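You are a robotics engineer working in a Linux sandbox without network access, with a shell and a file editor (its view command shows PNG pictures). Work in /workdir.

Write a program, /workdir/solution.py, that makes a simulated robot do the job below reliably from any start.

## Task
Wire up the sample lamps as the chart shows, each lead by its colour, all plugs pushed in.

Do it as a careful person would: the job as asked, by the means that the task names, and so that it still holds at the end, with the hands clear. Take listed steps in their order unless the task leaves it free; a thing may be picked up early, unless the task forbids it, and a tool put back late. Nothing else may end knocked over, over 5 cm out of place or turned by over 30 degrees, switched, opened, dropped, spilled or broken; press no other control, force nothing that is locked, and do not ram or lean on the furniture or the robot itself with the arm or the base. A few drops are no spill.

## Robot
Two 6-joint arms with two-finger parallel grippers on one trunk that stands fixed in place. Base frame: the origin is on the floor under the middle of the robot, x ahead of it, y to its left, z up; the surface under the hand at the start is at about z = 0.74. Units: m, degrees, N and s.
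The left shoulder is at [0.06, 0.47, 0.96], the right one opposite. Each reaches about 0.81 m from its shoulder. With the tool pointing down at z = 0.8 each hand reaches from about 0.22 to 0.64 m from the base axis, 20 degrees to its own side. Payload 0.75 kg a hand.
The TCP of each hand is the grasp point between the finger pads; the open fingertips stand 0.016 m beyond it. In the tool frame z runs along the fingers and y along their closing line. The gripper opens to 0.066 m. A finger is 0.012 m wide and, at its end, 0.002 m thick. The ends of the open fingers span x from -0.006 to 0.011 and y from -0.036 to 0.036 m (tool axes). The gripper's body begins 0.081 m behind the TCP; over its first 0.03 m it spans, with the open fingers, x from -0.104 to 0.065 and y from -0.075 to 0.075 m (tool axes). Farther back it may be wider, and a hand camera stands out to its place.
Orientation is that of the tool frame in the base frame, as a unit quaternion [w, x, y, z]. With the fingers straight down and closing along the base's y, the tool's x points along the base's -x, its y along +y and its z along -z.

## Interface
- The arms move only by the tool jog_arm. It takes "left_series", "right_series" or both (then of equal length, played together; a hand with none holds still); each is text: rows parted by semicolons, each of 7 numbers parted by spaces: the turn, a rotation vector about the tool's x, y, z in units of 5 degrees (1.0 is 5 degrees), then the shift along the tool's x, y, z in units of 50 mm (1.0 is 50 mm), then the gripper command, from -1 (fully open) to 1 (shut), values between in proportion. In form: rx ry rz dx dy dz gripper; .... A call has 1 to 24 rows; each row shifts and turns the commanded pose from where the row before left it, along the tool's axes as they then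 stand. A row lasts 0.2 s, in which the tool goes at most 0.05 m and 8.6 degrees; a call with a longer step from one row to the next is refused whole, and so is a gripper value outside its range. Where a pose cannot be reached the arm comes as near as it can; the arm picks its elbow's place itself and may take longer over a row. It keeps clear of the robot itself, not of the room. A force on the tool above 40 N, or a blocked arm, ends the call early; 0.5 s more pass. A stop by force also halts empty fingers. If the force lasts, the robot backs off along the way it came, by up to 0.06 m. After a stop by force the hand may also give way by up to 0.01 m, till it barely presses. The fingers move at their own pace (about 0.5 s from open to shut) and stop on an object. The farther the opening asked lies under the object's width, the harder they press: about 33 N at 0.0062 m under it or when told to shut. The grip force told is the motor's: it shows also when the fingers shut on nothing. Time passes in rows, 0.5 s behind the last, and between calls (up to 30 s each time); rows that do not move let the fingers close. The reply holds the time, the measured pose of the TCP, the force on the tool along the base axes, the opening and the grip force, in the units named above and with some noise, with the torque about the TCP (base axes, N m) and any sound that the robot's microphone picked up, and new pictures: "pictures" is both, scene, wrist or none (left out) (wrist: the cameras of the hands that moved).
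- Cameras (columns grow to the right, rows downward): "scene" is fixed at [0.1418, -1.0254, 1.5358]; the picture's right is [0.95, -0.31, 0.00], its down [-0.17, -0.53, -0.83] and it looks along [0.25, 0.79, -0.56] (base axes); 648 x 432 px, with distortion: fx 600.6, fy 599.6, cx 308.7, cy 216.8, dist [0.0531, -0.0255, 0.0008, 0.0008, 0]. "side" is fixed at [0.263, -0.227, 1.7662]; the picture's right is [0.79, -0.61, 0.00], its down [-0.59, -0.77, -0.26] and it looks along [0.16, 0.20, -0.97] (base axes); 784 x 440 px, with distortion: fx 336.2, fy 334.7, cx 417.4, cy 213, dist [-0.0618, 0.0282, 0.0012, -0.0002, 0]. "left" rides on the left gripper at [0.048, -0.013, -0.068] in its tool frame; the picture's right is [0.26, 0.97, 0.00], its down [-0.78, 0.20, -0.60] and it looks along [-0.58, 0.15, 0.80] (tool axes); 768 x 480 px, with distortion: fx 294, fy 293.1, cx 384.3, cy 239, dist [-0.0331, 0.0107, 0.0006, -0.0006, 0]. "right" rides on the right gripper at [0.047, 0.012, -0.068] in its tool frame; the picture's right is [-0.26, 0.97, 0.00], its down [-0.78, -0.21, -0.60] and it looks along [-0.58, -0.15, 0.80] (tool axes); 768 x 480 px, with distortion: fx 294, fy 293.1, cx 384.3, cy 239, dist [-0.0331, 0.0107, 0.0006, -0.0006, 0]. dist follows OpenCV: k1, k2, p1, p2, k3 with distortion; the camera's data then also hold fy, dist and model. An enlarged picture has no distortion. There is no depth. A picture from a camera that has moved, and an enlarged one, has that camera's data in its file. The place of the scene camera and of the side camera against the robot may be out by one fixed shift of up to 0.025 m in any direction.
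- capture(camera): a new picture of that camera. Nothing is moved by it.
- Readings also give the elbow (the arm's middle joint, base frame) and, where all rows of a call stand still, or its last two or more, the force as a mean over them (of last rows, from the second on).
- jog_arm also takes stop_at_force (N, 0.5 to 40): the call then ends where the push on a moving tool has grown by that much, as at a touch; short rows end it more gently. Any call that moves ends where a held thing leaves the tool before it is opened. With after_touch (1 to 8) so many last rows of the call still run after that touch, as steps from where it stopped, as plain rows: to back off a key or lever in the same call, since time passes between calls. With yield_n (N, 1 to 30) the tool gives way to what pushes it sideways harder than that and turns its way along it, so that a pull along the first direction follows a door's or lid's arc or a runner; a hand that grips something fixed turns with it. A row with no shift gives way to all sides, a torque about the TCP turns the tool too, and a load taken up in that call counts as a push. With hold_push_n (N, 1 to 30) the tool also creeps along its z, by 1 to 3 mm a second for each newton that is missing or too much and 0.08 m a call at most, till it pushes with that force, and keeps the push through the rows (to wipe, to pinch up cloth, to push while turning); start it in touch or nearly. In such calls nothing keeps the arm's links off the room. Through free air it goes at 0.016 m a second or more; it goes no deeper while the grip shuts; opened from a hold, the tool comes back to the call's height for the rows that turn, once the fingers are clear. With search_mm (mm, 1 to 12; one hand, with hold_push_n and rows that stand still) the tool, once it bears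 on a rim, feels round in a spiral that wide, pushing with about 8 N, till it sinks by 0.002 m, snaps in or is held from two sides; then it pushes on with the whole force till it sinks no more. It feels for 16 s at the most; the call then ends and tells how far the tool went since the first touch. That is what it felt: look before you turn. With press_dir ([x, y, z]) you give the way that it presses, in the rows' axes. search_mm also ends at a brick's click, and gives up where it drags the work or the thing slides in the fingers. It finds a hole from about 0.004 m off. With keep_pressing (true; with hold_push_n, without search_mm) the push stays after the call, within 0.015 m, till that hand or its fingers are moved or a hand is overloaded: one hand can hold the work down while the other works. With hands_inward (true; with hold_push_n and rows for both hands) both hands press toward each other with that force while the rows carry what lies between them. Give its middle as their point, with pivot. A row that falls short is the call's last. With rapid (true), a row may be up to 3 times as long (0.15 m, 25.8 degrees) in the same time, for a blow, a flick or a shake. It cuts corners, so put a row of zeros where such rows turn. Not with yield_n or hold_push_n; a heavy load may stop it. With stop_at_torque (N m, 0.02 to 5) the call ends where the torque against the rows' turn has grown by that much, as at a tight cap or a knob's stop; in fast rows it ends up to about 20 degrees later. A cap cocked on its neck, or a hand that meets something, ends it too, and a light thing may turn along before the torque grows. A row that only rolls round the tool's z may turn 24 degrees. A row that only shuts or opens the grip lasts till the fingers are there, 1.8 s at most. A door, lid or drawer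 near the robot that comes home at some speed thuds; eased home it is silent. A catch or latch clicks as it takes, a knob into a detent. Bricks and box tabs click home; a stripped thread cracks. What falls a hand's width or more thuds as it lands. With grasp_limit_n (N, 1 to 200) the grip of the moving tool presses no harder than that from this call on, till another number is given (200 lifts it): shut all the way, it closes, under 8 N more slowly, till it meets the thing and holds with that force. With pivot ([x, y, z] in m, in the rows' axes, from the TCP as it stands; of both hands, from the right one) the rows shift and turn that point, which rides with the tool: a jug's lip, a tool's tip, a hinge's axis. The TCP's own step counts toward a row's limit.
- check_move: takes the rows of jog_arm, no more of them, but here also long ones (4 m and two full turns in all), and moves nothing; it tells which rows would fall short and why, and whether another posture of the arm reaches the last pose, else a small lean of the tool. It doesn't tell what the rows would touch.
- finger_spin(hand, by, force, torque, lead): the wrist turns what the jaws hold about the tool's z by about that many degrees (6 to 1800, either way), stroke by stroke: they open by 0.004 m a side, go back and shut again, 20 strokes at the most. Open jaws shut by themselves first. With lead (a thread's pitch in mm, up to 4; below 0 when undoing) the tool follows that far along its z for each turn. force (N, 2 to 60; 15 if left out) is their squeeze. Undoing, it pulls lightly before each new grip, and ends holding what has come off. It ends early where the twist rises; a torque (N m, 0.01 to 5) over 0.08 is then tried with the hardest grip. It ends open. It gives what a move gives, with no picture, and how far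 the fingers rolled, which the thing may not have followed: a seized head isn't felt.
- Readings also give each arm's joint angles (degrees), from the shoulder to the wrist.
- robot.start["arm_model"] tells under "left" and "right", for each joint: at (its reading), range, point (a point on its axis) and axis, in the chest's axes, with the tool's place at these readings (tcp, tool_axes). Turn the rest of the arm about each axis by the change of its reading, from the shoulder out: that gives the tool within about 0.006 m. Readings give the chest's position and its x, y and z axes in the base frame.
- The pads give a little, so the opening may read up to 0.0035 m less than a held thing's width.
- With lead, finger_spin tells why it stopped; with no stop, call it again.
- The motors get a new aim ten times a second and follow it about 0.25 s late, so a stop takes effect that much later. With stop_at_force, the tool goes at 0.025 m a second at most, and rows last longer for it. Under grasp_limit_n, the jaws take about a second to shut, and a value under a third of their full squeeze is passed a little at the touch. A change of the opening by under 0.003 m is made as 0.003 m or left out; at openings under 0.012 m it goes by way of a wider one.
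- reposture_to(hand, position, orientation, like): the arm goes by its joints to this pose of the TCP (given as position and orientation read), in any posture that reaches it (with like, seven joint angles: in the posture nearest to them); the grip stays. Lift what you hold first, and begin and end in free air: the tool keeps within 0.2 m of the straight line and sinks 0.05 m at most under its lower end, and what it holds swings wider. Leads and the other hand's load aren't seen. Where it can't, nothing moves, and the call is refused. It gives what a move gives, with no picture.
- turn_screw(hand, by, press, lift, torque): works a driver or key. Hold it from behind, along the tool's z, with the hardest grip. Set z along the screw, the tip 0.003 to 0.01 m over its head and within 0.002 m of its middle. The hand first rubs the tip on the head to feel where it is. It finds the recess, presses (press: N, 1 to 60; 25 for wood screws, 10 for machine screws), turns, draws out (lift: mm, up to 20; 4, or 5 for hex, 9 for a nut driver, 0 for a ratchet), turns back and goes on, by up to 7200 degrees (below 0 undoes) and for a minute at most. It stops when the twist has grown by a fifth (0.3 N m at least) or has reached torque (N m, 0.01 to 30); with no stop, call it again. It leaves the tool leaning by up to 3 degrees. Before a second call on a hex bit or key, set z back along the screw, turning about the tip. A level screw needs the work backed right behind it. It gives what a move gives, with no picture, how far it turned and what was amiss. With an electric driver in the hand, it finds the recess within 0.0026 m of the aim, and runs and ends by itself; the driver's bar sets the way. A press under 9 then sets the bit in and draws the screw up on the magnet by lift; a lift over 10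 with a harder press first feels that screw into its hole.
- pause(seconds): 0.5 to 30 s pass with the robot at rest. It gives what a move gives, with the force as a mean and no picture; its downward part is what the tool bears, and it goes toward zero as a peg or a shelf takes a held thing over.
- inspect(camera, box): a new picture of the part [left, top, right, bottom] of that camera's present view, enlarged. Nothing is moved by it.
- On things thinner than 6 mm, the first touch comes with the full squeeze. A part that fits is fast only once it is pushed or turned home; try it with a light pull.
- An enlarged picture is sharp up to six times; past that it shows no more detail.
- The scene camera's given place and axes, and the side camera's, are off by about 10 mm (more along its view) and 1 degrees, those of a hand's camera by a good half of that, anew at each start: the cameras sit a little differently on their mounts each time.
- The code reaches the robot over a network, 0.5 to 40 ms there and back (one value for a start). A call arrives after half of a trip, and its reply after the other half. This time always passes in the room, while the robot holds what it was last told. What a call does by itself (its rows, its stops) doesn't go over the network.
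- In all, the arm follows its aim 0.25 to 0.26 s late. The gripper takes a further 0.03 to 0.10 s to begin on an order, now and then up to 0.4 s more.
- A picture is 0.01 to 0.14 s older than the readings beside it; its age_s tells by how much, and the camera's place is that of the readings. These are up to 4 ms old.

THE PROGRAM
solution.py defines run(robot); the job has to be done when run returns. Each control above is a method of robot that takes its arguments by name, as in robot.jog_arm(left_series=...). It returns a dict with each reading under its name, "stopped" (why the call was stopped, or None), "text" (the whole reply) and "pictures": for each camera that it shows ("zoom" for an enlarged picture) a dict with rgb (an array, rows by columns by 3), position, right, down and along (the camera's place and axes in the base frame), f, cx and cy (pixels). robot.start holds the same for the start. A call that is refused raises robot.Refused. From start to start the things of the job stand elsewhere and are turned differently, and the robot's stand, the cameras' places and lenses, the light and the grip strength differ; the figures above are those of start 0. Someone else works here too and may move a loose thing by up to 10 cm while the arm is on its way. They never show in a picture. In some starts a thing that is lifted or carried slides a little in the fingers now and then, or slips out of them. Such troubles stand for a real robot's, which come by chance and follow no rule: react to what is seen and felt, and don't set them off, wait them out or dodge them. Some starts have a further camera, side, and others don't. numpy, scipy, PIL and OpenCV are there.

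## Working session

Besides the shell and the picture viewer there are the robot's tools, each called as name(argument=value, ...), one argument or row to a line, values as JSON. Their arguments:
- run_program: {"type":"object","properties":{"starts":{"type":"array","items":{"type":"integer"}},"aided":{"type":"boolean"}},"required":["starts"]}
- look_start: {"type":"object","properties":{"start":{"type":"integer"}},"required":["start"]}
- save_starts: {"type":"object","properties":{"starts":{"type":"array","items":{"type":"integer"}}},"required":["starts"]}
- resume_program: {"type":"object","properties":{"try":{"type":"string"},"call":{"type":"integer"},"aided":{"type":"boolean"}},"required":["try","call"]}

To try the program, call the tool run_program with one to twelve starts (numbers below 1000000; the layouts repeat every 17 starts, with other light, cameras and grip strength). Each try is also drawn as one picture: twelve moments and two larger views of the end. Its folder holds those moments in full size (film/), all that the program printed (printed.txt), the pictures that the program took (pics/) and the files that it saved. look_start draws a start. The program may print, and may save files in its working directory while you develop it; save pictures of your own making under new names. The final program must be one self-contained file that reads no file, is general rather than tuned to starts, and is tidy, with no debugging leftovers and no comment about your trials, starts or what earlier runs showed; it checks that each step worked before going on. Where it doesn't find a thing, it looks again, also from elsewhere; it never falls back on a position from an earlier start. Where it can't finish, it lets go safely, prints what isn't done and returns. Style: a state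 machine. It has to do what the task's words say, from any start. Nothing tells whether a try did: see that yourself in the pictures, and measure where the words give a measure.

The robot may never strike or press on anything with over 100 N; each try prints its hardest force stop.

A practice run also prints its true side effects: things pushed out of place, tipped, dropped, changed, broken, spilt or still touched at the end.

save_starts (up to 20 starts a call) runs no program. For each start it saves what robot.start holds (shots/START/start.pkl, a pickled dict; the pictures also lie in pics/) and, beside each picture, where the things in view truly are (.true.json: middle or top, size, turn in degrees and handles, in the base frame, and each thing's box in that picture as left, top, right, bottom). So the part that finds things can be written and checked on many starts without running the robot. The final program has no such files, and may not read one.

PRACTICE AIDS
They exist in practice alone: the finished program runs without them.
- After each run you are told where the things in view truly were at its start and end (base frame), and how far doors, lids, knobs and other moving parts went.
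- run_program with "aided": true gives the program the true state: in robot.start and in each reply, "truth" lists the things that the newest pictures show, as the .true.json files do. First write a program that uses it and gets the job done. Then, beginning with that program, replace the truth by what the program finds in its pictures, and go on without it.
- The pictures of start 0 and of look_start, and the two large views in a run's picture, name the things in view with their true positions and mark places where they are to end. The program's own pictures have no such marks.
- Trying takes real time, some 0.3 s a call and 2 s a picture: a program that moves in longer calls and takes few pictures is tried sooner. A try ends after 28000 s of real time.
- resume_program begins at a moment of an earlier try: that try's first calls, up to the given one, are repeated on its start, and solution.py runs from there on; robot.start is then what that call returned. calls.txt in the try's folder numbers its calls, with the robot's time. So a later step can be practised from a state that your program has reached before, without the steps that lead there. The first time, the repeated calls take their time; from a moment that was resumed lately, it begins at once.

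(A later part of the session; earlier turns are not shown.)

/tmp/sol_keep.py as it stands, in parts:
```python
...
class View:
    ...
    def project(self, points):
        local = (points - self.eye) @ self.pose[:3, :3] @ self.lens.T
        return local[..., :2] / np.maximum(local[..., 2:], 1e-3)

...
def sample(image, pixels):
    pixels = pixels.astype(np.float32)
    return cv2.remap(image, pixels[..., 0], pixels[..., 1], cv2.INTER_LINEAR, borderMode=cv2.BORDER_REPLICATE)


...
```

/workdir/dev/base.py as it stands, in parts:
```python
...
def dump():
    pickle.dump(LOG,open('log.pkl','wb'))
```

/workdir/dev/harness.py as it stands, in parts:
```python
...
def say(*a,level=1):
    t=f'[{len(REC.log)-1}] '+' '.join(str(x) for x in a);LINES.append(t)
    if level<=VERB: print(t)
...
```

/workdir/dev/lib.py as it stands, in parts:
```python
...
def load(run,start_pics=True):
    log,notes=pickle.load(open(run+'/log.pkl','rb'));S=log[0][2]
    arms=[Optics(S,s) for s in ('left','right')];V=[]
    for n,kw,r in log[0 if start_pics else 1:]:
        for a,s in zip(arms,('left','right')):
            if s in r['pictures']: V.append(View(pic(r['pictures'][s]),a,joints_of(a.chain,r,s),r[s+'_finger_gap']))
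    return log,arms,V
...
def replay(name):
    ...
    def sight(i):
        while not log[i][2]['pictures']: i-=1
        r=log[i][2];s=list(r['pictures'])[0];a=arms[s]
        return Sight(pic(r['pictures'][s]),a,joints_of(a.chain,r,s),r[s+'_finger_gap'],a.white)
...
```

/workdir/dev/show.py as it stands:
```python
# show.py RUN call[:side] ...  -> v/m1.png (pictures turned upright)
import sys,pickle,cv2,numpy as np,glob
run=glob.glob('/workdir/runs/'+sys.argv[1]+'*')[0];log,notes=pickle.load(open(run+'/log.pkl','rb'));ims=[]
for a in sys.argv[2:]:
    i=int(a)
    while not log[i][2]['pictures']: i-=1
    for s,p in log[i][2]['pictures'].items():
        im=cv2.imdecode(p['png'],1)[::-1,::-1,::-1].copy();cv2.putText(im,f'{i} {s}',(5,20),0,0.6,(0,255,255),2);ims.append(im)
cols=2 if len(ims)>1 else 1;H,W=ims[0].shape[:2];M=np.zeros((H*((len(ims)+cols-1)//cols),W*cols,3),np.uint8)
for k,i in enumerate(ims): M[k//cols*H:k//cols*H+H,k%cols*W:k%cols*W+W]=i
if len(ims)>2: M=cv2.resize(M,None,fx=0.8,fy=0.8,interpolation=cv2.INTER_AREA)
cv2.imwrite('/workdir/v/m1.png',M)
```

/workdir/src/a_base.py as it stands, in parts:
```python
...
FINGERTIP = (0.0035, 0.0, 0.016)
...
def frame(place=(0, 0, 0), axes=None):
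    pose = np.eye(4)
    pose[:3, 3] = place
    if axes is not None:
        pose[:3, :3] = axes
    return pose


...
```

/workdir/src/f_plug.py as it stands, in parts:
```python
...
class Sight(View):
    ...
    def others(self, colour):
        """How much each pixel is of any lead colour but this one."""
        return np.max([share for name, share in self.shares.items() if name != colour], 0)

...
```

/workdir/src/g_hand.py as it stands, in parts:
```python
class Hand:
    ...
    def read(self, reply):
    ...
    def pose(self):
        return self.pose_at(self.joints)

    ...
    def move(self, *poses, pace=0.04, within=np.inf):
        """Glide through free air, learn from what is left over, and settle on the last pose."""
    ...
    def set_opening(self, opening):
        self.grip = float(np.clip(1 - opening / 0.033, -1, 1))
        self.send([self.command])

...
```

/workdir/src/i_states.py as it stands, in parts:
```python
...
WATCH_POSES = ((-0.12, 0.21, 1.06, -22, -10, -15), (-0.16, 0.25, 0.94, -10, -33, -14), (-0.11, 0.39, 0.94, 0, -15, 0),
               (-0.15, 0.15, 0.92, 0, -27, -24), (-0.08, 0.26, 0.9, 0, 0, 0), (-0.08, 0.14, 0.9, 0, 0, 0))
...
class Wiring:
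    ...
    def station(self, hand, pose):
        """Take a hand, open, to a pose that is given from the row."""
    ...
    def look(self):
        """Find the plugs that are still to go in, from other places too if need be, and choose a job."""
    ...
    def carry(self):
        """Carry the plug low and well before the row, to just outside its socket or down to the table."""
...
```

```bash
cd /workdir && cat dev/lib.py | head -40; cat dev/harness.py; ls runs/036_start194/film; python3 - <<'E'
import pickle,numpy as np
np.set_printoptions(precision=3,suppress=True,linewidth=200)
log,notes=pickle.load(open('runs/036_start194/log.pkl','rb'))
for i in range(390,414):
    n,a,r=log[i]
    print(i,n,[k for k in a],r['left_position'],r['left_finger_gap'],r['left_wrist_force'],r['left_joint angles'],r.get('heard'))
print(log[396][2]['text'][:900])
E
```

```text
import glob,pickle,sys,time,json,os
for f in sorted(glob.glob('/workdir/src/[a-i]_*.py')): exec(compile(open(f).read(),f,'exec'))
np.set_printoptions(precision=2,suppress=True,linewidth=200)
DBG={}
def pic(p):
    p=dict(p);p['rgb']=cv2.imdecode(p['png'],1);return p
def joints_of(chain,r,side):
    w,x,y,z=r[side+'_orientation']
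    return chain.solve(frame(r[side+'_position'],Rotation.from_quat([x,y,z,w]).as_matrix()),np.radians(r[side+'_joint angles'])[JOINTS])
def load(run,start_pics=True):
    log,notes=pickle.load(open(run+'/log.pkl','rb'));S=log[0][2]
    arms=[Optics(S,s) for s in ('left','right')];V=[]
    for n,kw,r in log[0 if start_pics else 1:]:
        for a,s in zip(arms,('left','right')):
            if s in r['pictures']: V.append(View(pic(r['pictures'][s]),a,joints_of(a.chain,r,s),r[s+'_finger_gap']))
    return log,arms,V
def cached(run):
    log,arms,V=load(run);E,pts=pickle.load(open(run+'/cal.pkl','rb'))
    for a,e in zip(arms,E): a.correct(e)
    for v in V: v.locate()
    return arms,V,pts
RUNS=sorted(glob.glob('/workdir/runs/01[0-2]_*'))
def mont(ims,out,cols=2):
    H=max(i.shape[0] for i in ims);W=max(i.shape[1] for i in ims);rows=(len(ims)+cols-1)//cols
    M=np.zeros((H*rows,W*cols,3),np.uint8)
    for k,i in enumerate(ims):
        if i.ndim==2: i=np.dstack([i]*3)
        M[k//cols*H:k//cols*H+i.shape[0],k%cols*W:k%cols*W+i.shape[1]]=np.clip(i,0,255)[...,::-1]
    cv2.imwrite('/workdir/v/'+out,M)
def to_sight(v,white):
    p=dict(rgb=v.rgb,f=v.lens[0,0],fy=v.lens[1,1],cx=v.lens[0,2],cy=v.lens[1,2]);return Sight(p,v.optics,v.joints,v.opening,white)
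def draw(s,plugs,im=None):
    im=s.rgb.copy() if im is None else im
    for p in plugs:
        P=s.outline(p.pose)[0]
        for u in s.project(carry(p.pose,P)): cv2.circle(im,tuple(np.int32(np.round(u))),0,(255,255,255),-1)
    return im
def truth(k):
    T={}
    for c in ('scene','left','right','side'):

# ---- development harness ----
import pickle as _pickle, time as _time
np.set_printoptions(precision=1, suppress=True, linewidth=200)
DEFAULTS={};NOTES=[];DBG={};LINES=[]
def say(*a,level=1):
    t=f'[{len(REC.log)-1}] '+' '.join(str(x) for x in a);LINES.append(t)
    if level<=VERB: print(t)
class _Rec:
    def __init__(s,robot):
        s._r=robot;s.start=robot.start;s.Refused=robot.Refused;s.log=[('start',{},s._slim(robot.start))]
    def _slim(s,r):
        r=dict(r);P={}
        for k,p in (r.get('pictures') or {}).items():
            p=dict(p);p['png']=cv2.imencode('.jpg',p.pop('rgb'),[cv2.IMWRITE_JPEG_QUALITY,97,cv2.IMWRITE_JPEG_SAMPLING_FACTOR,cv2.IMWRITE_JPEG_SAMPLING_FACTOR_444])[1];P[k]=p
        r['pictures']=P;return r
    def __getattr__(s,n):
        f=getattr(s._r,n)
        def g(**kw):
            r=f(**kw);s.log.append((n,kw,s._slim(r)));return r
        return g
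import io as _io
SNAPS={};RESUME=None;EXPERIMENT=None
class _P(_pickle.Pickler):
    def persistent_id(s,o):
        if o is REC: return 'robot'
        if isinstance(o,View) or (isinstance(o,np.ndarray) and o.size>100000): return 'view'
        if isinstance(o,type) and o.__name__ in globals() and o is globals()[o.__name__] and o.__module__==__name__: return 'class '+o.__name__
class _U(_pickle.Unpickler):
    def persistent_load(s,i): return REC if i=='robot' else None if i=='view' else globals()[i.split()[1]]
def snapshot(w,state):
    b=_io.BytesIO();_P(b).dump((w.__dict__,state.name));SNAPS.setdefault(len(REC.log)-1,b.getvalue())
_run=run
def run(robot):
    global REC
    REC=_Rec(robot);t=_time.process_time()
    try:
        if RESUME:
            d='/workdir/runs/'+RESUME[0];log,notes=_pickle.load(open(d+'/log.pkl','rb'))
            REC.log=[log[0]]+[(n,{},{**r,'pictures':{}}) for n,kw,r in log[1:RESUME[1]+1]];NOTES.extend(n for n in notes if n[0]=='cal')
            fields,state=_U(_io.BytesIO(_pickle.load(open(d+'/snaps.pkl','rb'))[RESUME[1]])).load()
            w=Wiring.__new__(Wiring);w.__dict__.update(DEFAULTS,**fields)
            EXPERIMENT(w) if EXPERIMENT else w.run(State[state])
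        else: _run(REC)
    finally:
        _pickle.dump(SNAPS,open('snaps.pkl','wb'))
        _pickle.dump((REC.log,NOTES),open('log.pkl','wb'));open('lines.txt','w').write('\n'.join(LINES)+'\n')
        print('calls',len(REC.log),'time',REC.log[-1][2].get('time_s'),'cpu',round(_time.process_time()-t))
00_0s.png
01_39s.png
02_76s.png
03_109s.png
04_154s.png
05_213s.png
06_301s.png
07_415s.png
08_580s.png
09_680s.png
10_797s.png
11_922s.png
390 jog_arm ['left_series'] [0.4841, 0.1538, 0.7848] 0.0129 [-20.6, -9.5, -8.1] [43.7, 37.9, 0.0, 93.8, -36.9, 32.2, 66.0] None
391 jog_arm ['left_series'] [0.4872, 0.1535, 0.7852] 0.0129 [-26.1, -3.6, -2.1] [43.4, 37.9, 0.0, 93.8, -37.7, 31.4, 65.9] snap
392 jog_arm ['left_series'] [0.4876, 0.1537, 0.7858] 0.0129 [-23.5, 4.7, 2.3] [43.3, 38.2, 0.0, 92.8, -35.7, 32.7, 63.9] None
393 jog_arm ['left_series'] [0.4873, 0.1534, 0.786] 0.0129 [-1.0, -5.1, -4.4] [43.5, 38.3, 0.0, 92.7, -36.2, 33.0, 64.2] None
394 jog_arm ['left_series'] [0.4871, 0.1541, 0.7858] 0.0235 [-2.6, -3.1, -1.2] [43.4, 38.3, 0.0, 92.7, -36.0, 33.2, 63.8] None
395 jog_arm ['left_series'] [0.4664, 0.1545, 0.82] 0.0241 [8.5, -16.2, -10.7] [45.4, 32.3, 0.0, 95.8, -33.8, 37.3, 62.4] None
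396 jog_arm ['left_series'] [0.435, 0.1614, 0.8574] 0.066 [5.5, -8.4, -3.4] [45.7, 28.8, 0.0, 90.2, -18.8, 55.4, 46.5] None
397 jog_arm ['left_series'] [0.4208, 0.159, 0.8634] 0.066 [9.6, -12.8, -9.9] [45.1, 29.2, 0.0, 87.1, -11.6, 62.0, 41.0] None
398 jog_arm ['left_series'] [0.4146, 0.1611, 0.863] 0.066 [11.8, -13.8, -12.7] [42.9, 30.3, 0.0, 84.6, -4.7, 66.5, 38.2] None
399 jog_arm ['left_series'] [0.4114, 0.1582, 0.8636] 0.066 [11.9, -13.0, -11.6] [43.6, 30.8, 0.0, 83.8, -5.1, 67.7, 37.3] None
400 jog_arm ['left_series'] [0.4111, 0.1582, 0.8649] 0.066 [11.8, -13.6, -13.2] [42.7, 31.2, 0.0, 82.7, -2.6, 69.3, 36.6] None
401 jog_arm ['left_series'] [0.4106, 0.1576, 0.8659] 0.066 [7.8, -9.1, -14.2] [42.0, 31.8, 0.0, 81.5, -0.7, 70.9, 36.4] None
402 jog_arm ['left_series'] [0.4109, 0.1583, 0.8666] 0.066 [12.3, -13.2, -11.8] [41.0, 32.5, 0.0, 80.3, 1.5, 72.6, 35.7] None
403 jog_arm ['left_series'] [0.4105, 0.1616, 0.8657] 0.066 [11.9, -13.2, -13.8] [39.2, 33.4, 0.0, 79.1, 5.2, 74.9, 35.2] None
404 jog_arm ['left_series'] [0.4085, 0.1619, 0.8651] 0.066 [10.2, -11.4, -10.9] [38.9, 33.8, 0.0, 78.6, 6.1, 76.0, 34.5] None
405 jog_arm ['left_series'] [0.4082, 0.1611, 0.8658] 0.066 [11.6, -11.1, -8.5] [39.4, 33.9, 0.0, 78.4, 5.2, 76.2, 34.3] None
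406 jog_arm ['left_series'] [0.4083, 0.1609, 0.8672] 0.066 [10.6, -11.9, -9.6] [38.9, 34.1, 0.0, 77.7, 6.4, 77.2, 34.6] None
407 jog_arm ['left_series'] [0.408, 0.1607, 0.8681] 0.066 [11.6, -11.5, -10.0] [38.6, 34.5, 0.0, 77.1, 7.3, 78.1, 34.8] None
408 jog_arm ['left_series'] [0.4076, 0.1635, 0.8673] 0.066 [8.2, -9.8, -13.4] [37.0, 35.1, 0.0, 76.5, 10.6, 79.7, 34.8] None
409 jog_arm ['left_series'] [0.4069, 0.1622, 0.8655] 0.066 [4.6, -5.5, -9.9] [38.1, 35.2, 0.0, 76.5, 8.1, 79.3, 34.1] None
410 jog_arm ['left_series'] [0.4062, 0.1622, 0.869] 0.066 [3.4, -4.6, -4.7] [37.8, 35.3, 0.0, 75.9, 9.1, 80.4, 33.9] None
411 jog_arm ['left_series'] [0.3946, 0.2177, 1.0643] 0.066 [-1.3, 0.1, -6.7] [31.7, 17.7, 0.0, 66.6, 11.5, 104.0, 9.2] pop
412 reposture_to ['hand', 'position', 'orientation', 'like'] [0.3971, 0.216, 1.0638] 0.066 [5.2, -3.9, 5.6] [31.7, 17.6, 0.0, 66.5, 11.6, 103.2, 10.0] None
413 jog_arm ['left_series', 'pictures'] [0.3972, 0.2159, 1.0636] 0.066 [3.8, -2.4, 4.2] [31.7, 17.6, 0.0, 66.6, 11.6, 103.1, 10.0] None
time_s: 770.5
left_position: [0.435, 0.1614, 0.8574]
left_orientation: [0.134, 0.079, 0.986, 0.062]
left_wrist_force: [5.5, -8.4, -3.4]
left_ft_torque: [0.3, 0.23, 0.16]
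left_finger_gap: 0.066
left_grasp_force: 0.1
left_joint angles: [45.7, 28.8, 0.0, 90.2, -18.8, 55.4, 46.5]
left_elbow: [0.1969, 0.3291, 1.194]
right_position: [0.3934, -0.2009, 1.0846]
right_orientation: [-0.088, -0.177, 0.971, 0.134]
right_wrist_force: [-2.8, -1.1, -3.6]
right_ft_torque: [0.07, -0.26, -0.09]
right_finger_gap: 0.066
right_grasp_force: 0.2
right_joint angles: [30.6, 16.3, 0.0, 65.5, 18.4, 101.9, 13.2]
right_elbow: [0.1821, -0.398, 1.2309]
left joints allow a turn about the tool's z of: [220.0, -130.0]
chest position: [0.0001, -0.0001, 0.96]
chest axes: [[1.0, 0.0001, -0.0001], [-0.0001, 1.0, 0.0001], [0.0001, -0.0001, 1.0]]
stops so far: 1, the hardest at 43 N
stopped in row 4 (left hand): the force on th
```

```bash
cd /workdir && python3 dev/show.py 036_start194 383 413 414 && ls runs/036_start194/pics | head -3
```

```text
000_left.json
000_left.png
000_right.json
```

View /workdir/v/m1.png

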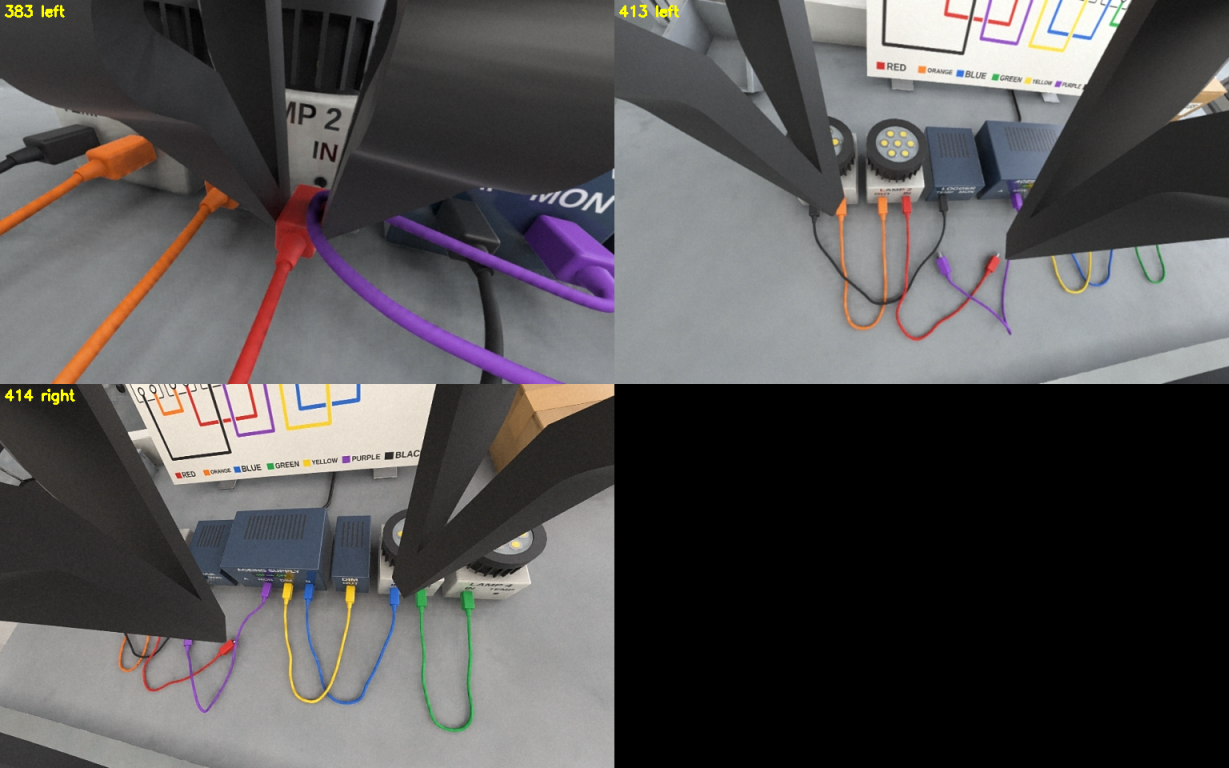

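View /workdir/runs/036_start194/film/10_797s.png

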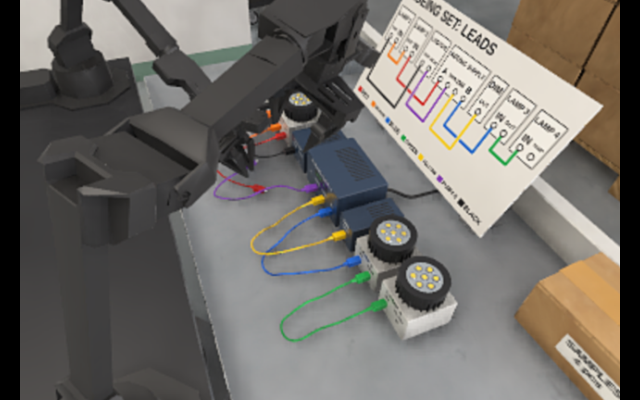

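```bash
cd /workdir && python3 dev/show.py 036_start194 359 360 363 370
```

```text
(no output)
```

View /workdir/v/m1.png

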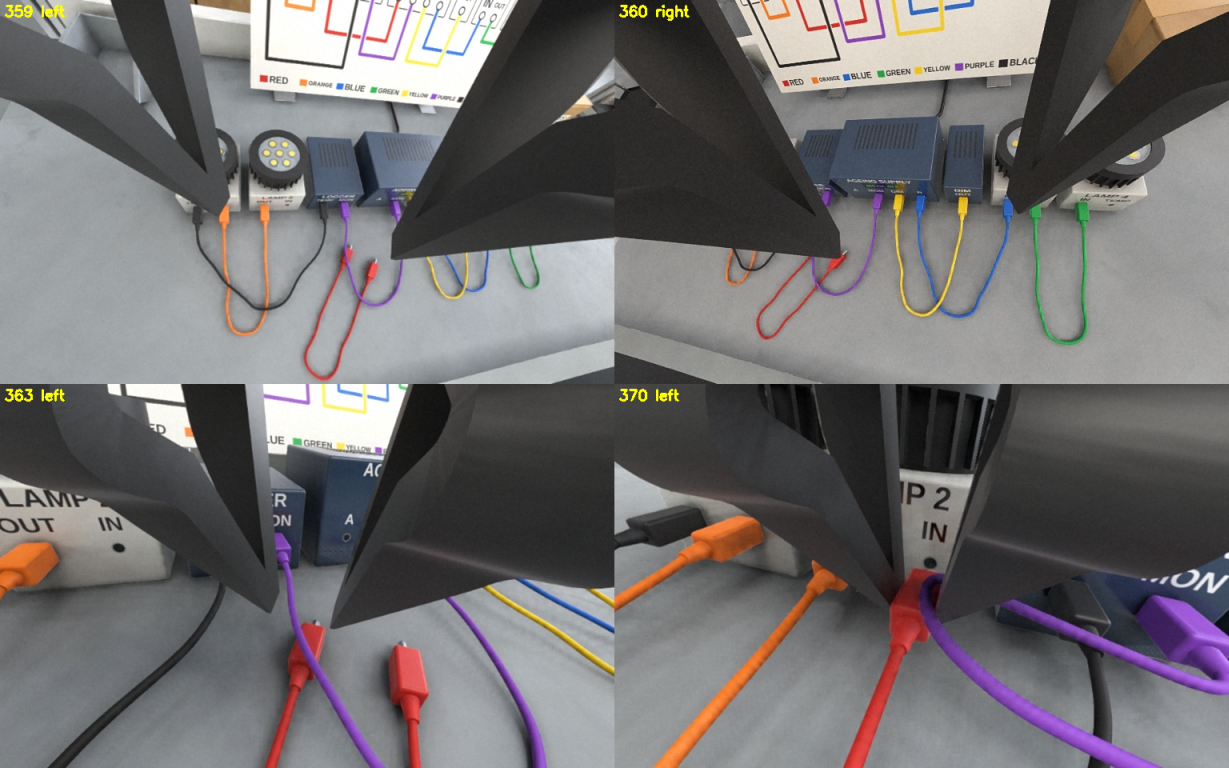

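```bash
cd /workdir && cat dev/exp.sh dev/build.sh dev/ed.py; cat dev/x3.py; cat src/c_calib.py
```

```text
#!/bin/bash
# exp.sh RUN CALL file [extra]
cd /workdir; bash dev/build.sh dev "RESUME=('$1',$2);$4" >/dev/null; cat dev/$3 >> solution.py
#!/bin/bash
# build.sh dev "VERB=1;MAXP=14;MAXF=9"  |  build.sh final
cd /workdir
if [ "$1" = final ]; then cat src/[a-z]_*.py | grep -v '#DEV' > solution.py
else (cat src/[a-z]_*.py dev/harness.py; echo "VERB=0;MAXP=14;MAXF=99"; echo "$2") > solution.py; fi
python3 -m py_compile solution.py && wc -l solution.py
def sub(path,a,b,new):
    s=open(path).read();i=s.index(a);j=s.index(b,i) if b else len(s)
    open(path,'w').write(s[:i]+new+s[j:])
def rep(path,a,b):
    s=open(path).read();assert s.count(a)==1,(path,a,s.count(a));open(path,'w').write(s.replace(a,b))
A,C,D,E,F,G,H,I=['/workdir/src/'+n+'.py' for n in 'a_base c_calib d_row e_chart f_plug g_hand h_plan i_states'.split()]
def EXPERIMENT(w):
    w.hanging=[];w.fumbles=Counter();w.searches=w.troubles=0
    for h in w.hands: h.popped=False
    def go(state,until):
        while True:
            say('--',state.name,level=3)
            try: state=getattr(w,state.name.lower())()
            except (Stopped,NotSeen) as t: say('TROUBLE',state.name,repr(t)[:100]);state=w.after_trouble(state)
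            if state in until: return state
    w.inspect();say('seated',list(w.seated),len(w.hanging))
    for f in (1,2):
        s=w.look();w.fumbles[w.job.plug.colour]=f;go(s,[State.LOOK])
    s=go(State.LOOK,[State.PUSH]);h=w.job.hand
    h.push(w.hand_pose(w.still_out()-0.001),w.job.target[:3,0],8);h.push(h.pose,w.job.target[:3,0],0);h.set_opening(0.023)
    s=go(State.RECOVER,[State.LOOK]);say('seated',list(w.seated),len(w.hanging))
    go(s,[State.LOOK]);w.inspect();w.finish()


class Optics:
    """Where an arm's hand and camera truly are, given its errors: of the joints, the camera's mount and the base."""

    SPREAD = np.r_[np.radians([1, 0.5, 0.5, 3, 3, 3]), [0.006] * 3, np.radians([0.6] * 3),
                   [0.006, 0.006, 0.004], np.radians([0.5, 0.5, 0.01])]

    def __init__(self, start, side):
        self.chain = Chain(start, side)
        self.nominal_mount = inv(self.chain.tool) @ camera_pose(start['pictures'][side])
        self.correct(np.zeros(len(self.SPREAD)))

    def correct(self, errors):
        self.errors, self.offsets = errors.copy(), errors[:6].copy()
        self.mount = self.nominal_mount @ twist(errors[6:12])
        shoulder = frame(self.chain.points[0])
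        self.base = shoulder @ twist(errors[12:]) @ inv(shoulder)

    def camera(self, joints):
        """Camera pose, and how it shifts and turns with each of the errors."""
        tcp, by_joint = self.chain.pose_and_jacobian(joints + self.offsets)
        pose = tcp @ self.mount
        by_joint[:3] += np.cross(by_joint[3:].T, pose[:3, 3] - tcp[:3, 3]).T
        by_base = np.eye(6)
        by_base[:3, 3:] = np.cross(np.eye(3), pose[:3, 3] - self.chain.points[0]).T
        return self.base @ pose, np.hstack([by_joint, np.kron(np.eye(2), pose[:3, :3]), by_base])


def all_errors(arms):
    return np.concatenate([arm.errors for arm in arms])


def correct_all(arms, errors, views):
    for arm, part in zip(arms, errors.reshape(len(arms), -1)):
        arm.correct(part)
    for view in views:
        view.locate()


class View:
    """An undistorted picture of a hand's camera, with the joint angles and the opening it was taken at."""

    def __init__(self, picture, optics, joints, opening):
        self.optics, self.joints, self.opening = optics, joints, opening
        self.lens = np.array([[picture['f'], 0, picture['cx']],
                              [0, picture.get('fy', picture['f']), picture['cy']], [0, 0, 1.0]])
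        self.rgb = picture['rgb']
        if 'dist' in picture:
            size = self.rgb.shape[1::-1]
            maps = cv2.initUndistortRectifyMap(self.lens, np.array(picture['dist']), None, self.lens, size, cv2.CV_32F)
            self.rgb = cv2.remap(self.rgb, *maps, cv2.INTER_CUBIC, borderMode=cv2.BORDER_REPLICATE)
        self.locate()

    def locate(self):
        self.pose, self.jacobian = self.optics.camera(self.joints)
        self.eye = self.pose[:3, 3]
        self.tcp = self.pose @ inv(self.optics.mount)

    def project(self, points):
        local = (points - self.eye) @ self.pose[:3, :3] @ self.lens.T
        return local[..., :2] / np.maximum(local[..., 2:], 1e-3)

    def directions(self, pixels):
        """Image coordinates at unit depth."""
        return (np.asarray(pixels) - self.lens[:2, 2]) / self.lens.diagonal()[:2]

    def free(self, margin=0.002, fingers=(1, -1)):
        """Mask of the pixels that no finger hides."""
        mask = np.ones(self.rgb.shape[:2], np.uint8)
        for sign in fingers:
            corners = (FINGER + [0, self.opening / 2, 0]) * [1, sign, 1]
            corners = (corners[:, None] + margin * np.vstack([np.eye(3), -np.eye(3)])).reshape(-1, 3)
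            cv2.fillConvexPoly(mask, cv2.convexHull(np.int32(self.project(carry(self.tcp, corners)))), 0)
        return mask

    def on_sheet(self, sheet, image):
        """An image of this view, redrawn on a flat sheet in the room."""
        steps = sheet.pose[:3, :2] * -sheet.cell
        to_pixels = self.lens @ self.pose[:3, :3].T @ np.c_[steps, sheet.place([0, 0]) - self.eye]
        drawn = cv2.warpPerspective(image, to_pixels, sheet.size, flags=cv2.INTER_LINEAR | cv2.WARP_INVERSE_MAP)
        columns, rows = np.arange(sheet.size[0]), np.arange(sheet.size[1])[:, None]
        drawn[to_pixels[2, 0] * columns + to_pixels[2, 1] * rows + to_pixels[2, 2] < 0.01] = 0
        return drawn

    def detail(self, sheet):
        """Pixels to the metre with which each cell of a sheet is seen; zero where it is not."""
        rays = sheet.places() - self.eye
        facing = np.abs(rays @ sheet.pose[:3, 2]) / norm(rays, axis=2) ** 2
        return self.on_sheet(sheet, cv2.erode(self.free(), np.ones((5, 5)), borderValue=0)) * facing * self.lens[0, 0]


class Sheet:
    """A gridded rectangle in the room, about its pose: x points to its left, y to its top."""

    def __init__(self, pose, width, height, cell):
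        self.pose, self.cell, self.size = pose, cell, (round(width / cell), round(height / cell))
        self.middle = (np.array(self.size) - 1) / 2

    def place(self, cells):
        return (self.middle - cells) * self.cell @ self.pose[:3, :2].T + self.pose[:3, 3]

    def places(self):
        return self.place(np.dstack(np.meshgrid(*map(np.arange, self.size))))

    def cells(self, points):
        return self.middle - (points - self.pose[:3, 3]) @ self.pose[:3, :2] / self.cell


def upright(place, yaw=0.0, lean=0.0):
    """Pose of a sheet that faces the robot and leans back by so many degrees."""
    return heading(place, yaw) @ frame(axes=turn([0, np.radians(lean), 0]) @ np.eye(3)[:, [1, 2, 0]])


def track_features(views):
    """Features seen in three views or more, as arrays of view number, track number and direction."""
    sift = cv2.SIFT_create(1500, contrastThreshold=0.015, enable_precise_upscale=True)
    spots, looks = [], []
    for view in views:
        keys, descriptors = sift.detectAndCompute(cv2.cvtColor(view.rgb, cv2.COLOR_RGB2GRAY), None)
        spots.append(view.directions([key.pt for key in keys]))
        looks.append(np.sqrt(descriptors / descriptors.sum(1, keepdims=True)))
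    first = np.cumsum([0] + [len(spot) for spot in spots])
    links = []
    for a, b in combinations(range(len(views)), 2):
        alike, each = looks[a] @ looks[b].T, np.arange(len(looks[a]))
        best = alike.argmax(1)
        nearest = 1 - alike[each, best]
        alike[each, best] = 0
        second = 1 - alike.max(1)
        moved = norm(spots[a] - spots[b][best], axis=1) > 0.01
        pairs = np.flatnonzero((nearest < 0.6 * second) & moved)
        if len(pairs) < 15:
            continue
        here, there = spots[a][pairs], spots[b][best[pairs]]
        agree = cv2.findEssentialMat(here, there, np.eye(3), cv2.USAC_FAST, 0.99, 0.003, 300)[1]
        if agree is not None and agree.sum() >= 12:
            pairs = pairs[agree.ravel() > 0]
            links.append([first[a] + pairs, first[b] + best[pairs]])
    links = np.hstack(links)
    graph = coo_matrix((np.ones(links.shape[1]), links), shape=(first[-1], first[-1]))
    track = connected_components(graph, directed=False)[1]
    seen_in = np.repeat(np.arange(len(views)), np.diff(first))
    counts = coo_matrix((np.ones(len(track)), (track, seen_in))).toarray()
    keep = ((counts.max(1) == 1) & (counts.sum(1) >= 3))[track]
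    return seen_in[keep], np.unique(track[keep], return_inverse=True)[1], np.vstack(spots)[keep]


def sum_by(index, values):
    total = np.zeros((index.max() + 1,) + values.shape[1:])
    np.add.at(total, index, values)
    return total


def calibrate(views, arms):
    """Bundle adjustment of both arms' errors. Returns the scene's points and the errors' inverse covariance."""
    seen_in, track, spots = track_features(views)
    column = np.array([arms.index(view.optics) for view in views])[seen_in]
    prior = np.tile(Optics.SPREAD, 2) ** -2.0
    weight = np.ones(len(track))
    for scale in np.geomspace(0.06, 0.0015, 30):
        axes = np.array([view.pose[:3, :3] for view in views])[seen_in]
        eyes = np.array([view.eye for view in views])[seen_in]
        rays = np.einsum('nij,nj->ni', axes, np.c_[spots, np.ones(len(spots))])
        rays /= norm(rays, axis=1)[:, None]
        across = (np.eye(3) - rays[:, :, None] * rays[:, None]) * weight[:, None, None]
        points = np.linalg.solve(sum_by(track, across) + 1e-9 * np.eye(3), sum_by(track, across @ eyes[..., None]))
        offset = points[track, :, 0] - eyes
        local = np.einsum('nji,nj->ni', axes, offset)
        depth = np.maximum(local[:, 2], 0.03)
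        miss = local[:, :2] / depth[:, None] - spots
        trust = (local[:, 2] > 0.03) / (1 + (norm(miss, axis=1) / scale) ** 2) ** 2 + 1e-9
        weight = trust / depth ** 2
        by_point = (axes.transpose(0, 2, 1)[:, :2] - spots[:, :, None] * axes[:, None, :, 2]) / depth[:, None, None]
        by_camera = np.concatenate([-by_point, np.cross(by_point, offset[:, None])], 2)
        by_error = np.zeros((len(track), 2, 2, len(Optics.SPREAD)))
        by_error[np.arange(len(track)), :, column] = by_camera @ np.array([view.jacobian for view in views])[seen_in]
        rows = np.concatenate([by_point, by_error.reshape(-1, 2, len(prior)), miss[..., None]], 2)
        blocks = sum_by(track, rows.transpose(0, 2, 1) @ rows * (trust / 0.002 ** 2)[:, None, None])
        removed = blocks[:, 3:, :3] @ np.linalg.solve(blocks[:, :3, :3] + 1e-3 * np.eye(3), blocks[:, :3, 3:])
        normal = (blocks[:, 3:, 3:] - removed).sum(0)
        certainty, errors = normal[:-1, :-1] + np.diag(prior), all_errors(arms)
        correct_all(arms, errors - np.linalg.solve(certainty, normal[:-1, -1] + prior * errors), views)
    sound = (sum_by(track, (trust > 0.4) * 1.0) >= 3) & (np.linalg.eigvalsh(blocks[:, :3, :3])[:, 0] > 0.003 ** -2)
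    DBG.update(trust=trust,seen_in=seen_in,miss=miss,depth=depth) #DEV
    return points[sound, :, 0], certainty
```

```bash
cd /workdir && cat > dev/x4.py <<'E'
def EXPERIMENT(w):
    h=w.hands[0];low=h.pose
    def tell(t): say(t,h.pose[:3,3]*1000,h.force,h.opening,level=0)
    h.look();tell('start')
    try: w.station(h,WATCH_POSES[0])
    except Stopped as t: say('stop',str(t)[:90],level=0)
    h.look();tell('stopped')
    r=w.robot.capture(camera='scene')
    h.move(low);h.look();tell('back')
    h.set_opening(0);h.look();tell('shut')
    h.move(frame([0,0,0.03])@low);h.look();tell('up')
    try: h.move(frame([0,0,0.08])@low,pace=0.01)
    except Stopped as t: say('stop',str(t)[:90],level=0)
    h.look();tell('up more')
E
bash dev/exp.sh 036_start194 395 x4.py VERB=2
```

```text
(no output)
```

resume_program(
  try="036_start194",
  call=395,
)

```text
start 194: the program ran to its end; ended at 782 s after 12 calls; force stops 2, the hardest at 50 N; side effects: ag purple lead is still touched; picture: runs/037_start194/film.png
truly, at the start (base frame, m): red lead middle [0.312, 0.104, 0.742]; red plug middle [0.415, 0.067, 0.747], turned -123.0 degrees; red plug middle [0.387, 0.023, 0.747], turned -123.0 degrees; orange lead middle [0.322, 0.278, 0.742]; orange plug middle [0.425, 0.317, 0.747], turned -83.0 degrees; orange plug middle [0.431, 0.265, 0.747], turned -83.0 degrees; blue lead middle [0.313, -0.099, 0.742]; blue plug middle [0.413, -0.145, 0.747], turned -129.0 degrees; blue plug middle [0.38, -0.185, 0.747], turned -129.0 degrees; green lead middle [0.35, -0.237, 0.742]; green plug middle [0.46, -0.236, 0.747], turned -103.0 degrees; green plug middle [0.449, -0.286, 0.747], turned -103.0 degrees; yellow lead middle [0.285, -0.384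, 0.742]; yellow plug middle [0.391, -0.355, 0.747], turned -88.0 degrees; yellow plug middle [0.393, -0.407, 0.747], turned -88.0 degrees; purple lead middle [0.354, 0.015, 0.743]
truly, at the end (base frame, m): red lead middle [0.356, 0.143, 0.749]; red plug middle [0.495, 0.17, 0.769], turned -90.0 degrees; red plug middle [0.387, 0.023, 0.747], turned -133.0 degrees; orange lead middle [0.39, 0.241, 0.752]; orange plug middle [0.495, 0.275, 0.769], turned -90.0 degrees; orange plug middle [0.495, 0.21, 0.769], turned -90.0 degrees; blue lead middle [0.394, -0.192, 0.754]; blue plug middle [0.496, -0.122, 0.77], turned -90.0 degrees; blue plug middle [0.496, -0.264, 0.77], turned -90.0 degrees; green lead middle [0.39, -0.338, 0.755]; green plug middle [0.496, -0.304, 0.77], turned -90.0 degrees; green plug middle [0.496, -0.369, 0.77], turned -90.0 degrees; yellow lead middle [0.391, -0.139, 0.754]; yellow plug middle [0.495, -0.082, 0.769], turned -90.0 degrees; yellow plug middle [0.496, -0.194, 0.77], turned -90.0 degrees; purple lead middle [0.451, 0.074, 0.804]
[396] start [467.3 164.1 800.5] [  7.3 -16.2 -10.3] 0.0241
[397] stop stopped in row 4 (left hand): the force on the tool passed its limit at 50 N (the readings
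[398] stopped [429.3 167.9 837.7] [ 4.4 -7.7 -2.3] 0.066
[401] back [492.1 169.8 802.2] [ 1.3 -2.9  4.4] 0.066
[403] shut [482.1 157.4 797.8] [-6.7 -4.7 -0.3] 0.0017
[405] up [469.2 147.7 825.4] [  0.2 -15.7 -17. ] 0.0017
[406] stop stopped in row 8 (left hand): the force on the tool passed its limit at 40 N (the readings
[407] up more [458.7 141.4 829.4] [ 1.1 -6.5 -1.4] 0.0014
calls 408 time 782.5 cpu 1
```

```bash
cd /workdir && python3 dev/show.py 037_start194 396 398 401 403 405 407
```

```text
(no output)
```

View /workdir/v/m1.png

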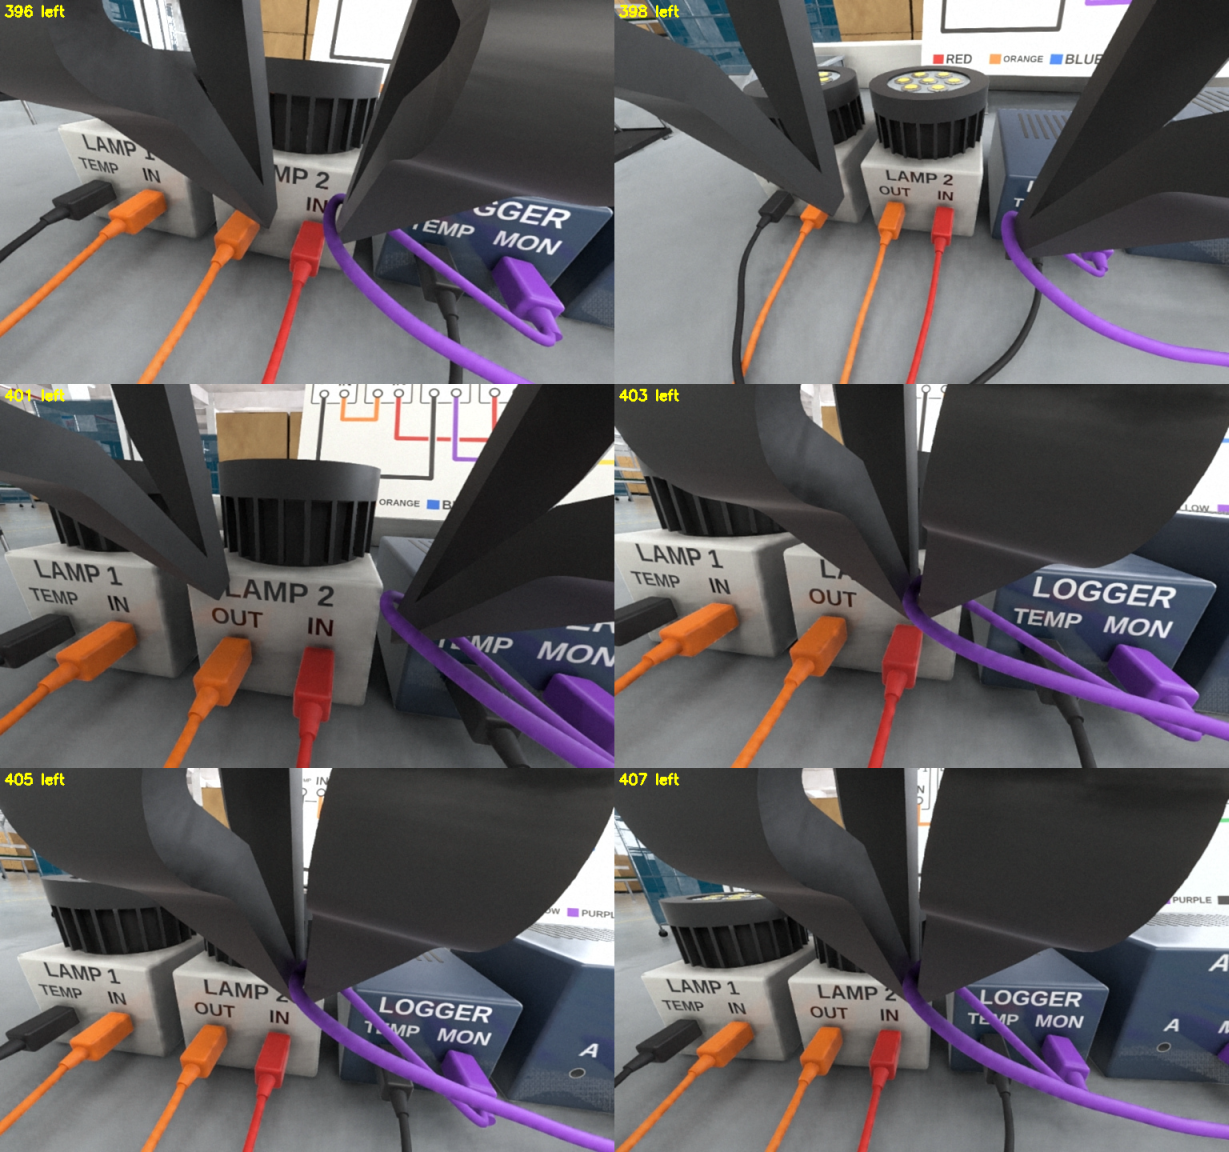

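```bash
cd /workdir && cat dev/y2.py; sed -n 40,80p dev/lib.py; ls runs/*/log.pkl | wc -l; ls runs/*/snaps.pkl | tr '\n' ' '; cat src/e_chart.py | head -30
```

```text
# y2.py RUN:call ... : upright crops about the fingertips' aim
exec(open('/workdir/dev/lib.py').read())
ims=[]
for a in sys.argv[1:]:
    r,c=a.split(':');log,notes,row,wanted,sight,lines=replay(r);s=sight(int(c))
    im=s.rgb[::-1,::-1][200:370,290:490];im=cv2.resize(im,None,fx=1.5,fy=1.5,interpolation=cv2.INTER_CUBIC)
    cv2.putText(im,a[-7:],(3,14),0,0.5,(255,255,0),1);ims.append(im)
mont(ims,'m1.png',4)
    for c in ('scene','left','right','side'):
        for t in json.load(open(f'/workdir/shots/{k}/pics/000_{c}.true.json'))['things']:
            if 'plug' in t['name']: T[tuple(t['centre'])]=t
    return list(T.values())
def replay(name):
    run=glob.glob('/workdir/runs/'+name+'*')[0];log,notes=pickle.load(open(run+'/log.pkl','rb'))
    _,errs,face,places,wanted,white=[n for n in notes if n[0]=='cal'][0];arms={}
    for s,e,w in zip(('left','right'),errs,white):
        a=arms[s]=Optics(log[0][2],s);a.correct(e);a.white=w
    def sight(i):
        while not log[i][2]['pictures']: i-=1
        r=log[i][2];s=list(r['pictures'])[0];a=arms[s]
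        return Sight(pic(r['pictures'][s]),a,joints_of(a.chain,r,s),r[s+'_finger_gap'],a.white)
    row=Row.__new__(Row);row.face,row.places=face,places
    return log,notes,row,wanted,sight,open(run+'/lines.txt').read().split('\n')
49
runs/019_start136/snaps.pkl runs/019_start138/snaps.pkl runs/019_start142/snaps.pkl runs/019_start144/snaps.pkl runs/019_start149/snaps.pkl runs/019_start151/snaps.pkl runs/020_start149/snaps.pkl runs/021_start138/snaps.pkl runs/022_start151/snaps.pkl runs/023_start138/snaps.pkl runs/024_start151/snaps.pkl runs/025_start149/snaps.pkl runs/026_start138/snaps.pkl runs/027_start151/snaps.pkl runs/028_start151/snaps.pkl runs/029_start138/snaps.pkl runs/030_start149/snaps.pkl runs/031_start153/snaps.pkl runs/031_start155/snaps.pkl runs/031_start159/snaps.pkl runs/031_start161/snaps.pkl runs/031_start166/snaps.pkl runs/031_start168/snaps.pkl runs/032_start168/snaps.pkl runs/033_start170/snaps.pkl runs/033_start172/snaps.pkl runs/033_start176/snaps.pkl runs/033_start178/snaps.pkl runs/033_start183/snaps.pkl runs/033_start185/snaps.pkl runs/035_start176/snaps.pkl runs/036_start188/snaps.pkl runs/036_start190/snaps.pkl runs/036_start191/snaps.pkl runs/036_start192/snaps.pkl runs/036_start193/snaps.pkl runs/036_start194/snaps.pkl runs/036_start196/snaps.pkl runs/036_start197/snaps.pkl runs/036_start199/snaps.pkl runs/037_start194/snaps.pkl 

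def balanced(rgb, white):
    """A picture in units of a white. Where red is burnt out in a warm colour, it is estimated from the blue."""
    image = np.float32(rgb / white)
    burnt = (rgb[..., 0] > 248) & (rgb[..., 1] < 220) & (rgb[..., 2] < 130)
    image[..., 0] = np.maximum(image[..., 0], 3 * image[..., 2] * burnt)
    return image


def colour_shares(rgb, light=1.0):
    """How much each pixel is of each lead colour. In rgb a lit background is (1, 1, 1); light is its local level."""
    hue, saturation, value = cv2.split(cv2.cvtColor(np.float32(rgb), cv2.COLOR_RGB2HSV))
    chroma = saturation * value
    shares = {'black': np.clip((0.72 - value / light) / 0.2, 0, 1) * np.clip((0.36 - saturation) / 0.2, 0, 1)}
    for colour, (low, high, least) in HUES.items():
        inside = (hue - low) % 360 < high - low
        shares[colour] = inside * np.clip((saturation - 0.15) / 0.35, 0, 1) * np.clip((chroma - least) / 0.15, 0, 1)
    return shares


def find_board(points, row):
    """Pose of the leaning plane above the row that holds the most points."""
    points = points[(points[:, 2] > TABLE_Z + 0.13) & (norm(points - row.face[:3, 3], axis=1) < 0.7)]
    if len(points) < 8:
        raise NotSeen('the chart')
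    random, best = np.random.default_rng(0), np.zeros(len(points), bool)
    for _ in range(300):
        a, b, c = random.choice(points, 3, replace=False)
        normal = np.cross(b - a, c - a)
```

```bash
cd /workdir && cat > dev/y7.py <<'E'
# cords over the plug at hover / between the fingers at aim
exec(open('/workdir/dev/lib.py').read())
import io
class U(pickle.Unpickler):
    def persistent_load(s,i): return None if i in('robot','view') else globals()[i.split()[1]]
out=[]
for run in sorted(glob.glob('/workdir/runs/03[136]_*')):
    name=run.split('/')[-1];log,notes,row,wanted,sight,lines=replay(name);S=pickle.load(open(run+'/snaps.pkl','rb'));last=None
    for k in sorted(S):
        f,st=U(io.BytesIO(S[k])).load()
        if st=='GRASP':
            j=f['job'];s=sight(k);p=j.plug
            value,span=s.image.max(2),round(0.007*s.lens[0,0]/p.distance)
            narrow=value<0.62*cv2.morphologyEx(value,cv2.MORPH_CLOSE,np.ones((span,span)))
            m=np.max([sh*(narrow if n=='black' else 1) for n,sh in s.shares.items() if n!=p.colour],0)*s.clear
            pts=np.array([[(x+j.fingers[0,3],y,0.009) for y in np.linspace(-.006,.006,13)] for x in np.linspace(-.008,.008,9)])
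            v=sample(np.float32(m),s.project(carry(p.level,pts)))
            last=dict(run=name,k=k,col=p.colour,over=v.mean(),rows=v.max(1).mean(),sock=j.socket,aim=None);out.append(last)
        if st=='ENTER' and last and last['aim'] is None:
            s=sight(k);j=f['job'];tip=s.tcp@frame(FINGERTIP)@f['held']
            pts=np.array([[(x,y,z) for x in np.linspace(-.008,.008,5) for y in np.linspace(-.004,.004,5)] for z in (.0095,.012)])
            v=sample(np.float32(s.others(j.plug.colour) if j.plug.colour=='black' else np.max([sh for n,sh in s.shares.items() if n not in(j.plug.colour,'black')],0)),s.project(carry(tip,pts)))
            last['aim']=round(float(v.mean()),2);last['ka']=k
pickle.dump(out,open('/tmp/over.pkl','wb'))
print(len(out))
for o in sorted(out,key=lambda o:-o['over'])[:30]: print(o['run'],o['k'],o['col'],round(o['over'],2),round(o['rows'],2),o['sock'],o['aim'])
print()
for o in sorted(out,key=lambda o:-(o['aim'] or 0))[:10]: print(o['run'],o['k'],o['col'],round(o['over'],2),round(o['rows'],2),o['sock'],o['aim'],o['ka'])
E
python3 dev/y7.py
```

```text
Traceback (most recent call last):
  File "/workdir/dev/y7.py", line 8, in <module>
    name=run.split('/')[-1];log,notes,row,wanted,sight,lines=replay(name);S=pickle.load(open(run+'/snaps.pkl','rb'));last=None
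                                                             ~~~~~~^^^^^^
  File "<string>", line 45, in replay
FileNotFoundError: [Errno 2] No such file or directory: '/workdir/runs/031_start153/log.pkl'
```

```bash
cd /workdir && sed -i "s#^    name=run.split#    if not os.path.exists(run+'/log.pkl'): continue\n    name=run.split#" dev/y7.py && python3 dev/y7.py
```

```text
199
036_start197 375 red 0.33 1.0 6 0.37
036_start194 363 red 0.3 0.89 3 0.19
036_start188 407 yellow 0.14 0.33 10 None
036_start191 358 red 0.09 0.91 None None
036_start191 346 red 0.08 0.49 None None
036_start197 399 yellow 0.08 0.73 8 0.02
036_start197 144 yellow 0.07 0.64 None None
036_start188 416 yellow 0.06 0.22 None None
036_start191 473 red 0.06 0.57 None None
036_start197 158 yellow 0.03 0.38 None None
036_start188 429 yellow 0.03 0.24 None None
036_start197 425 yellow 0.02 0.18 10 0.0
036_start196 495 blue 0.01 0.11 None None
036_start188 459 yellow 0.0 0.02 None None
036_start194 291 yellow 0.0 0.02 10 0.01
031_start155 53 orange 0.0 0.0 2 0.0
031_start155 77 orange 0.0 0.0 1 0.01
031_start155 100 black 0.0 0.0 None None
031_start155 114 red 0.0 0.0 3 0.0
031_start155 139 red 0.0 0.0 6 0.0
031_start155 164 purple 0.0 0.0 5 0.0
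031_start155 188 purple 0.0 0.0 7 0.0
031_start159 53 orange 0.0 0.0 None None
031_start159 67 orange 0.0 0.0 None None
031_start159 81 black 0.0 0.0 4 0.0
031_start159 105 black 0.0 0.0 0 0.0
031_start159 128 orange 0.0 0.0 2 0.0
031_start159 150 orange 0.0 0.0 1 0.0
031_start159 174 red 0.0 0.0 3 0.0
031_start159 205 red 0.0 0.0 6 0.0

036_start197 375 red 0.33 1.0 6 0.37 384
036_start194 363 red 0.3 0.89 3 0.19 373
036_start190 238 purple 0.0 0.0 5 0.03 248
036_start196 327 yellow 0.0 0.0 8 0.03 337
036_start197 399 yellow 0.08 0.73 8 0.02 409
031_start155 77 orange 0.0 0.0 1 0.01 85
036_start194 291 yellow 0.0 0.02 10 0.01 300
036_start199 296 yellow 0.0 0.0 10 0.01 305
031_start155 53 orange 0.0 0.0 2 0.0 62Traceback (most recent call last):
  File "/workdir/dev/y7.py", line 29, in <module>
    for o in sorted(out,key=lambda o:-(o['aim'] or 0))[:10]: print(o['run'],o['k'],o['col'],round(o['over'],2),round(o['rows'],2),o['sock'],o['aim'],o['ka'])
                                                                                                                                                     ~^^^^^^
KeyError: 'ka'
```

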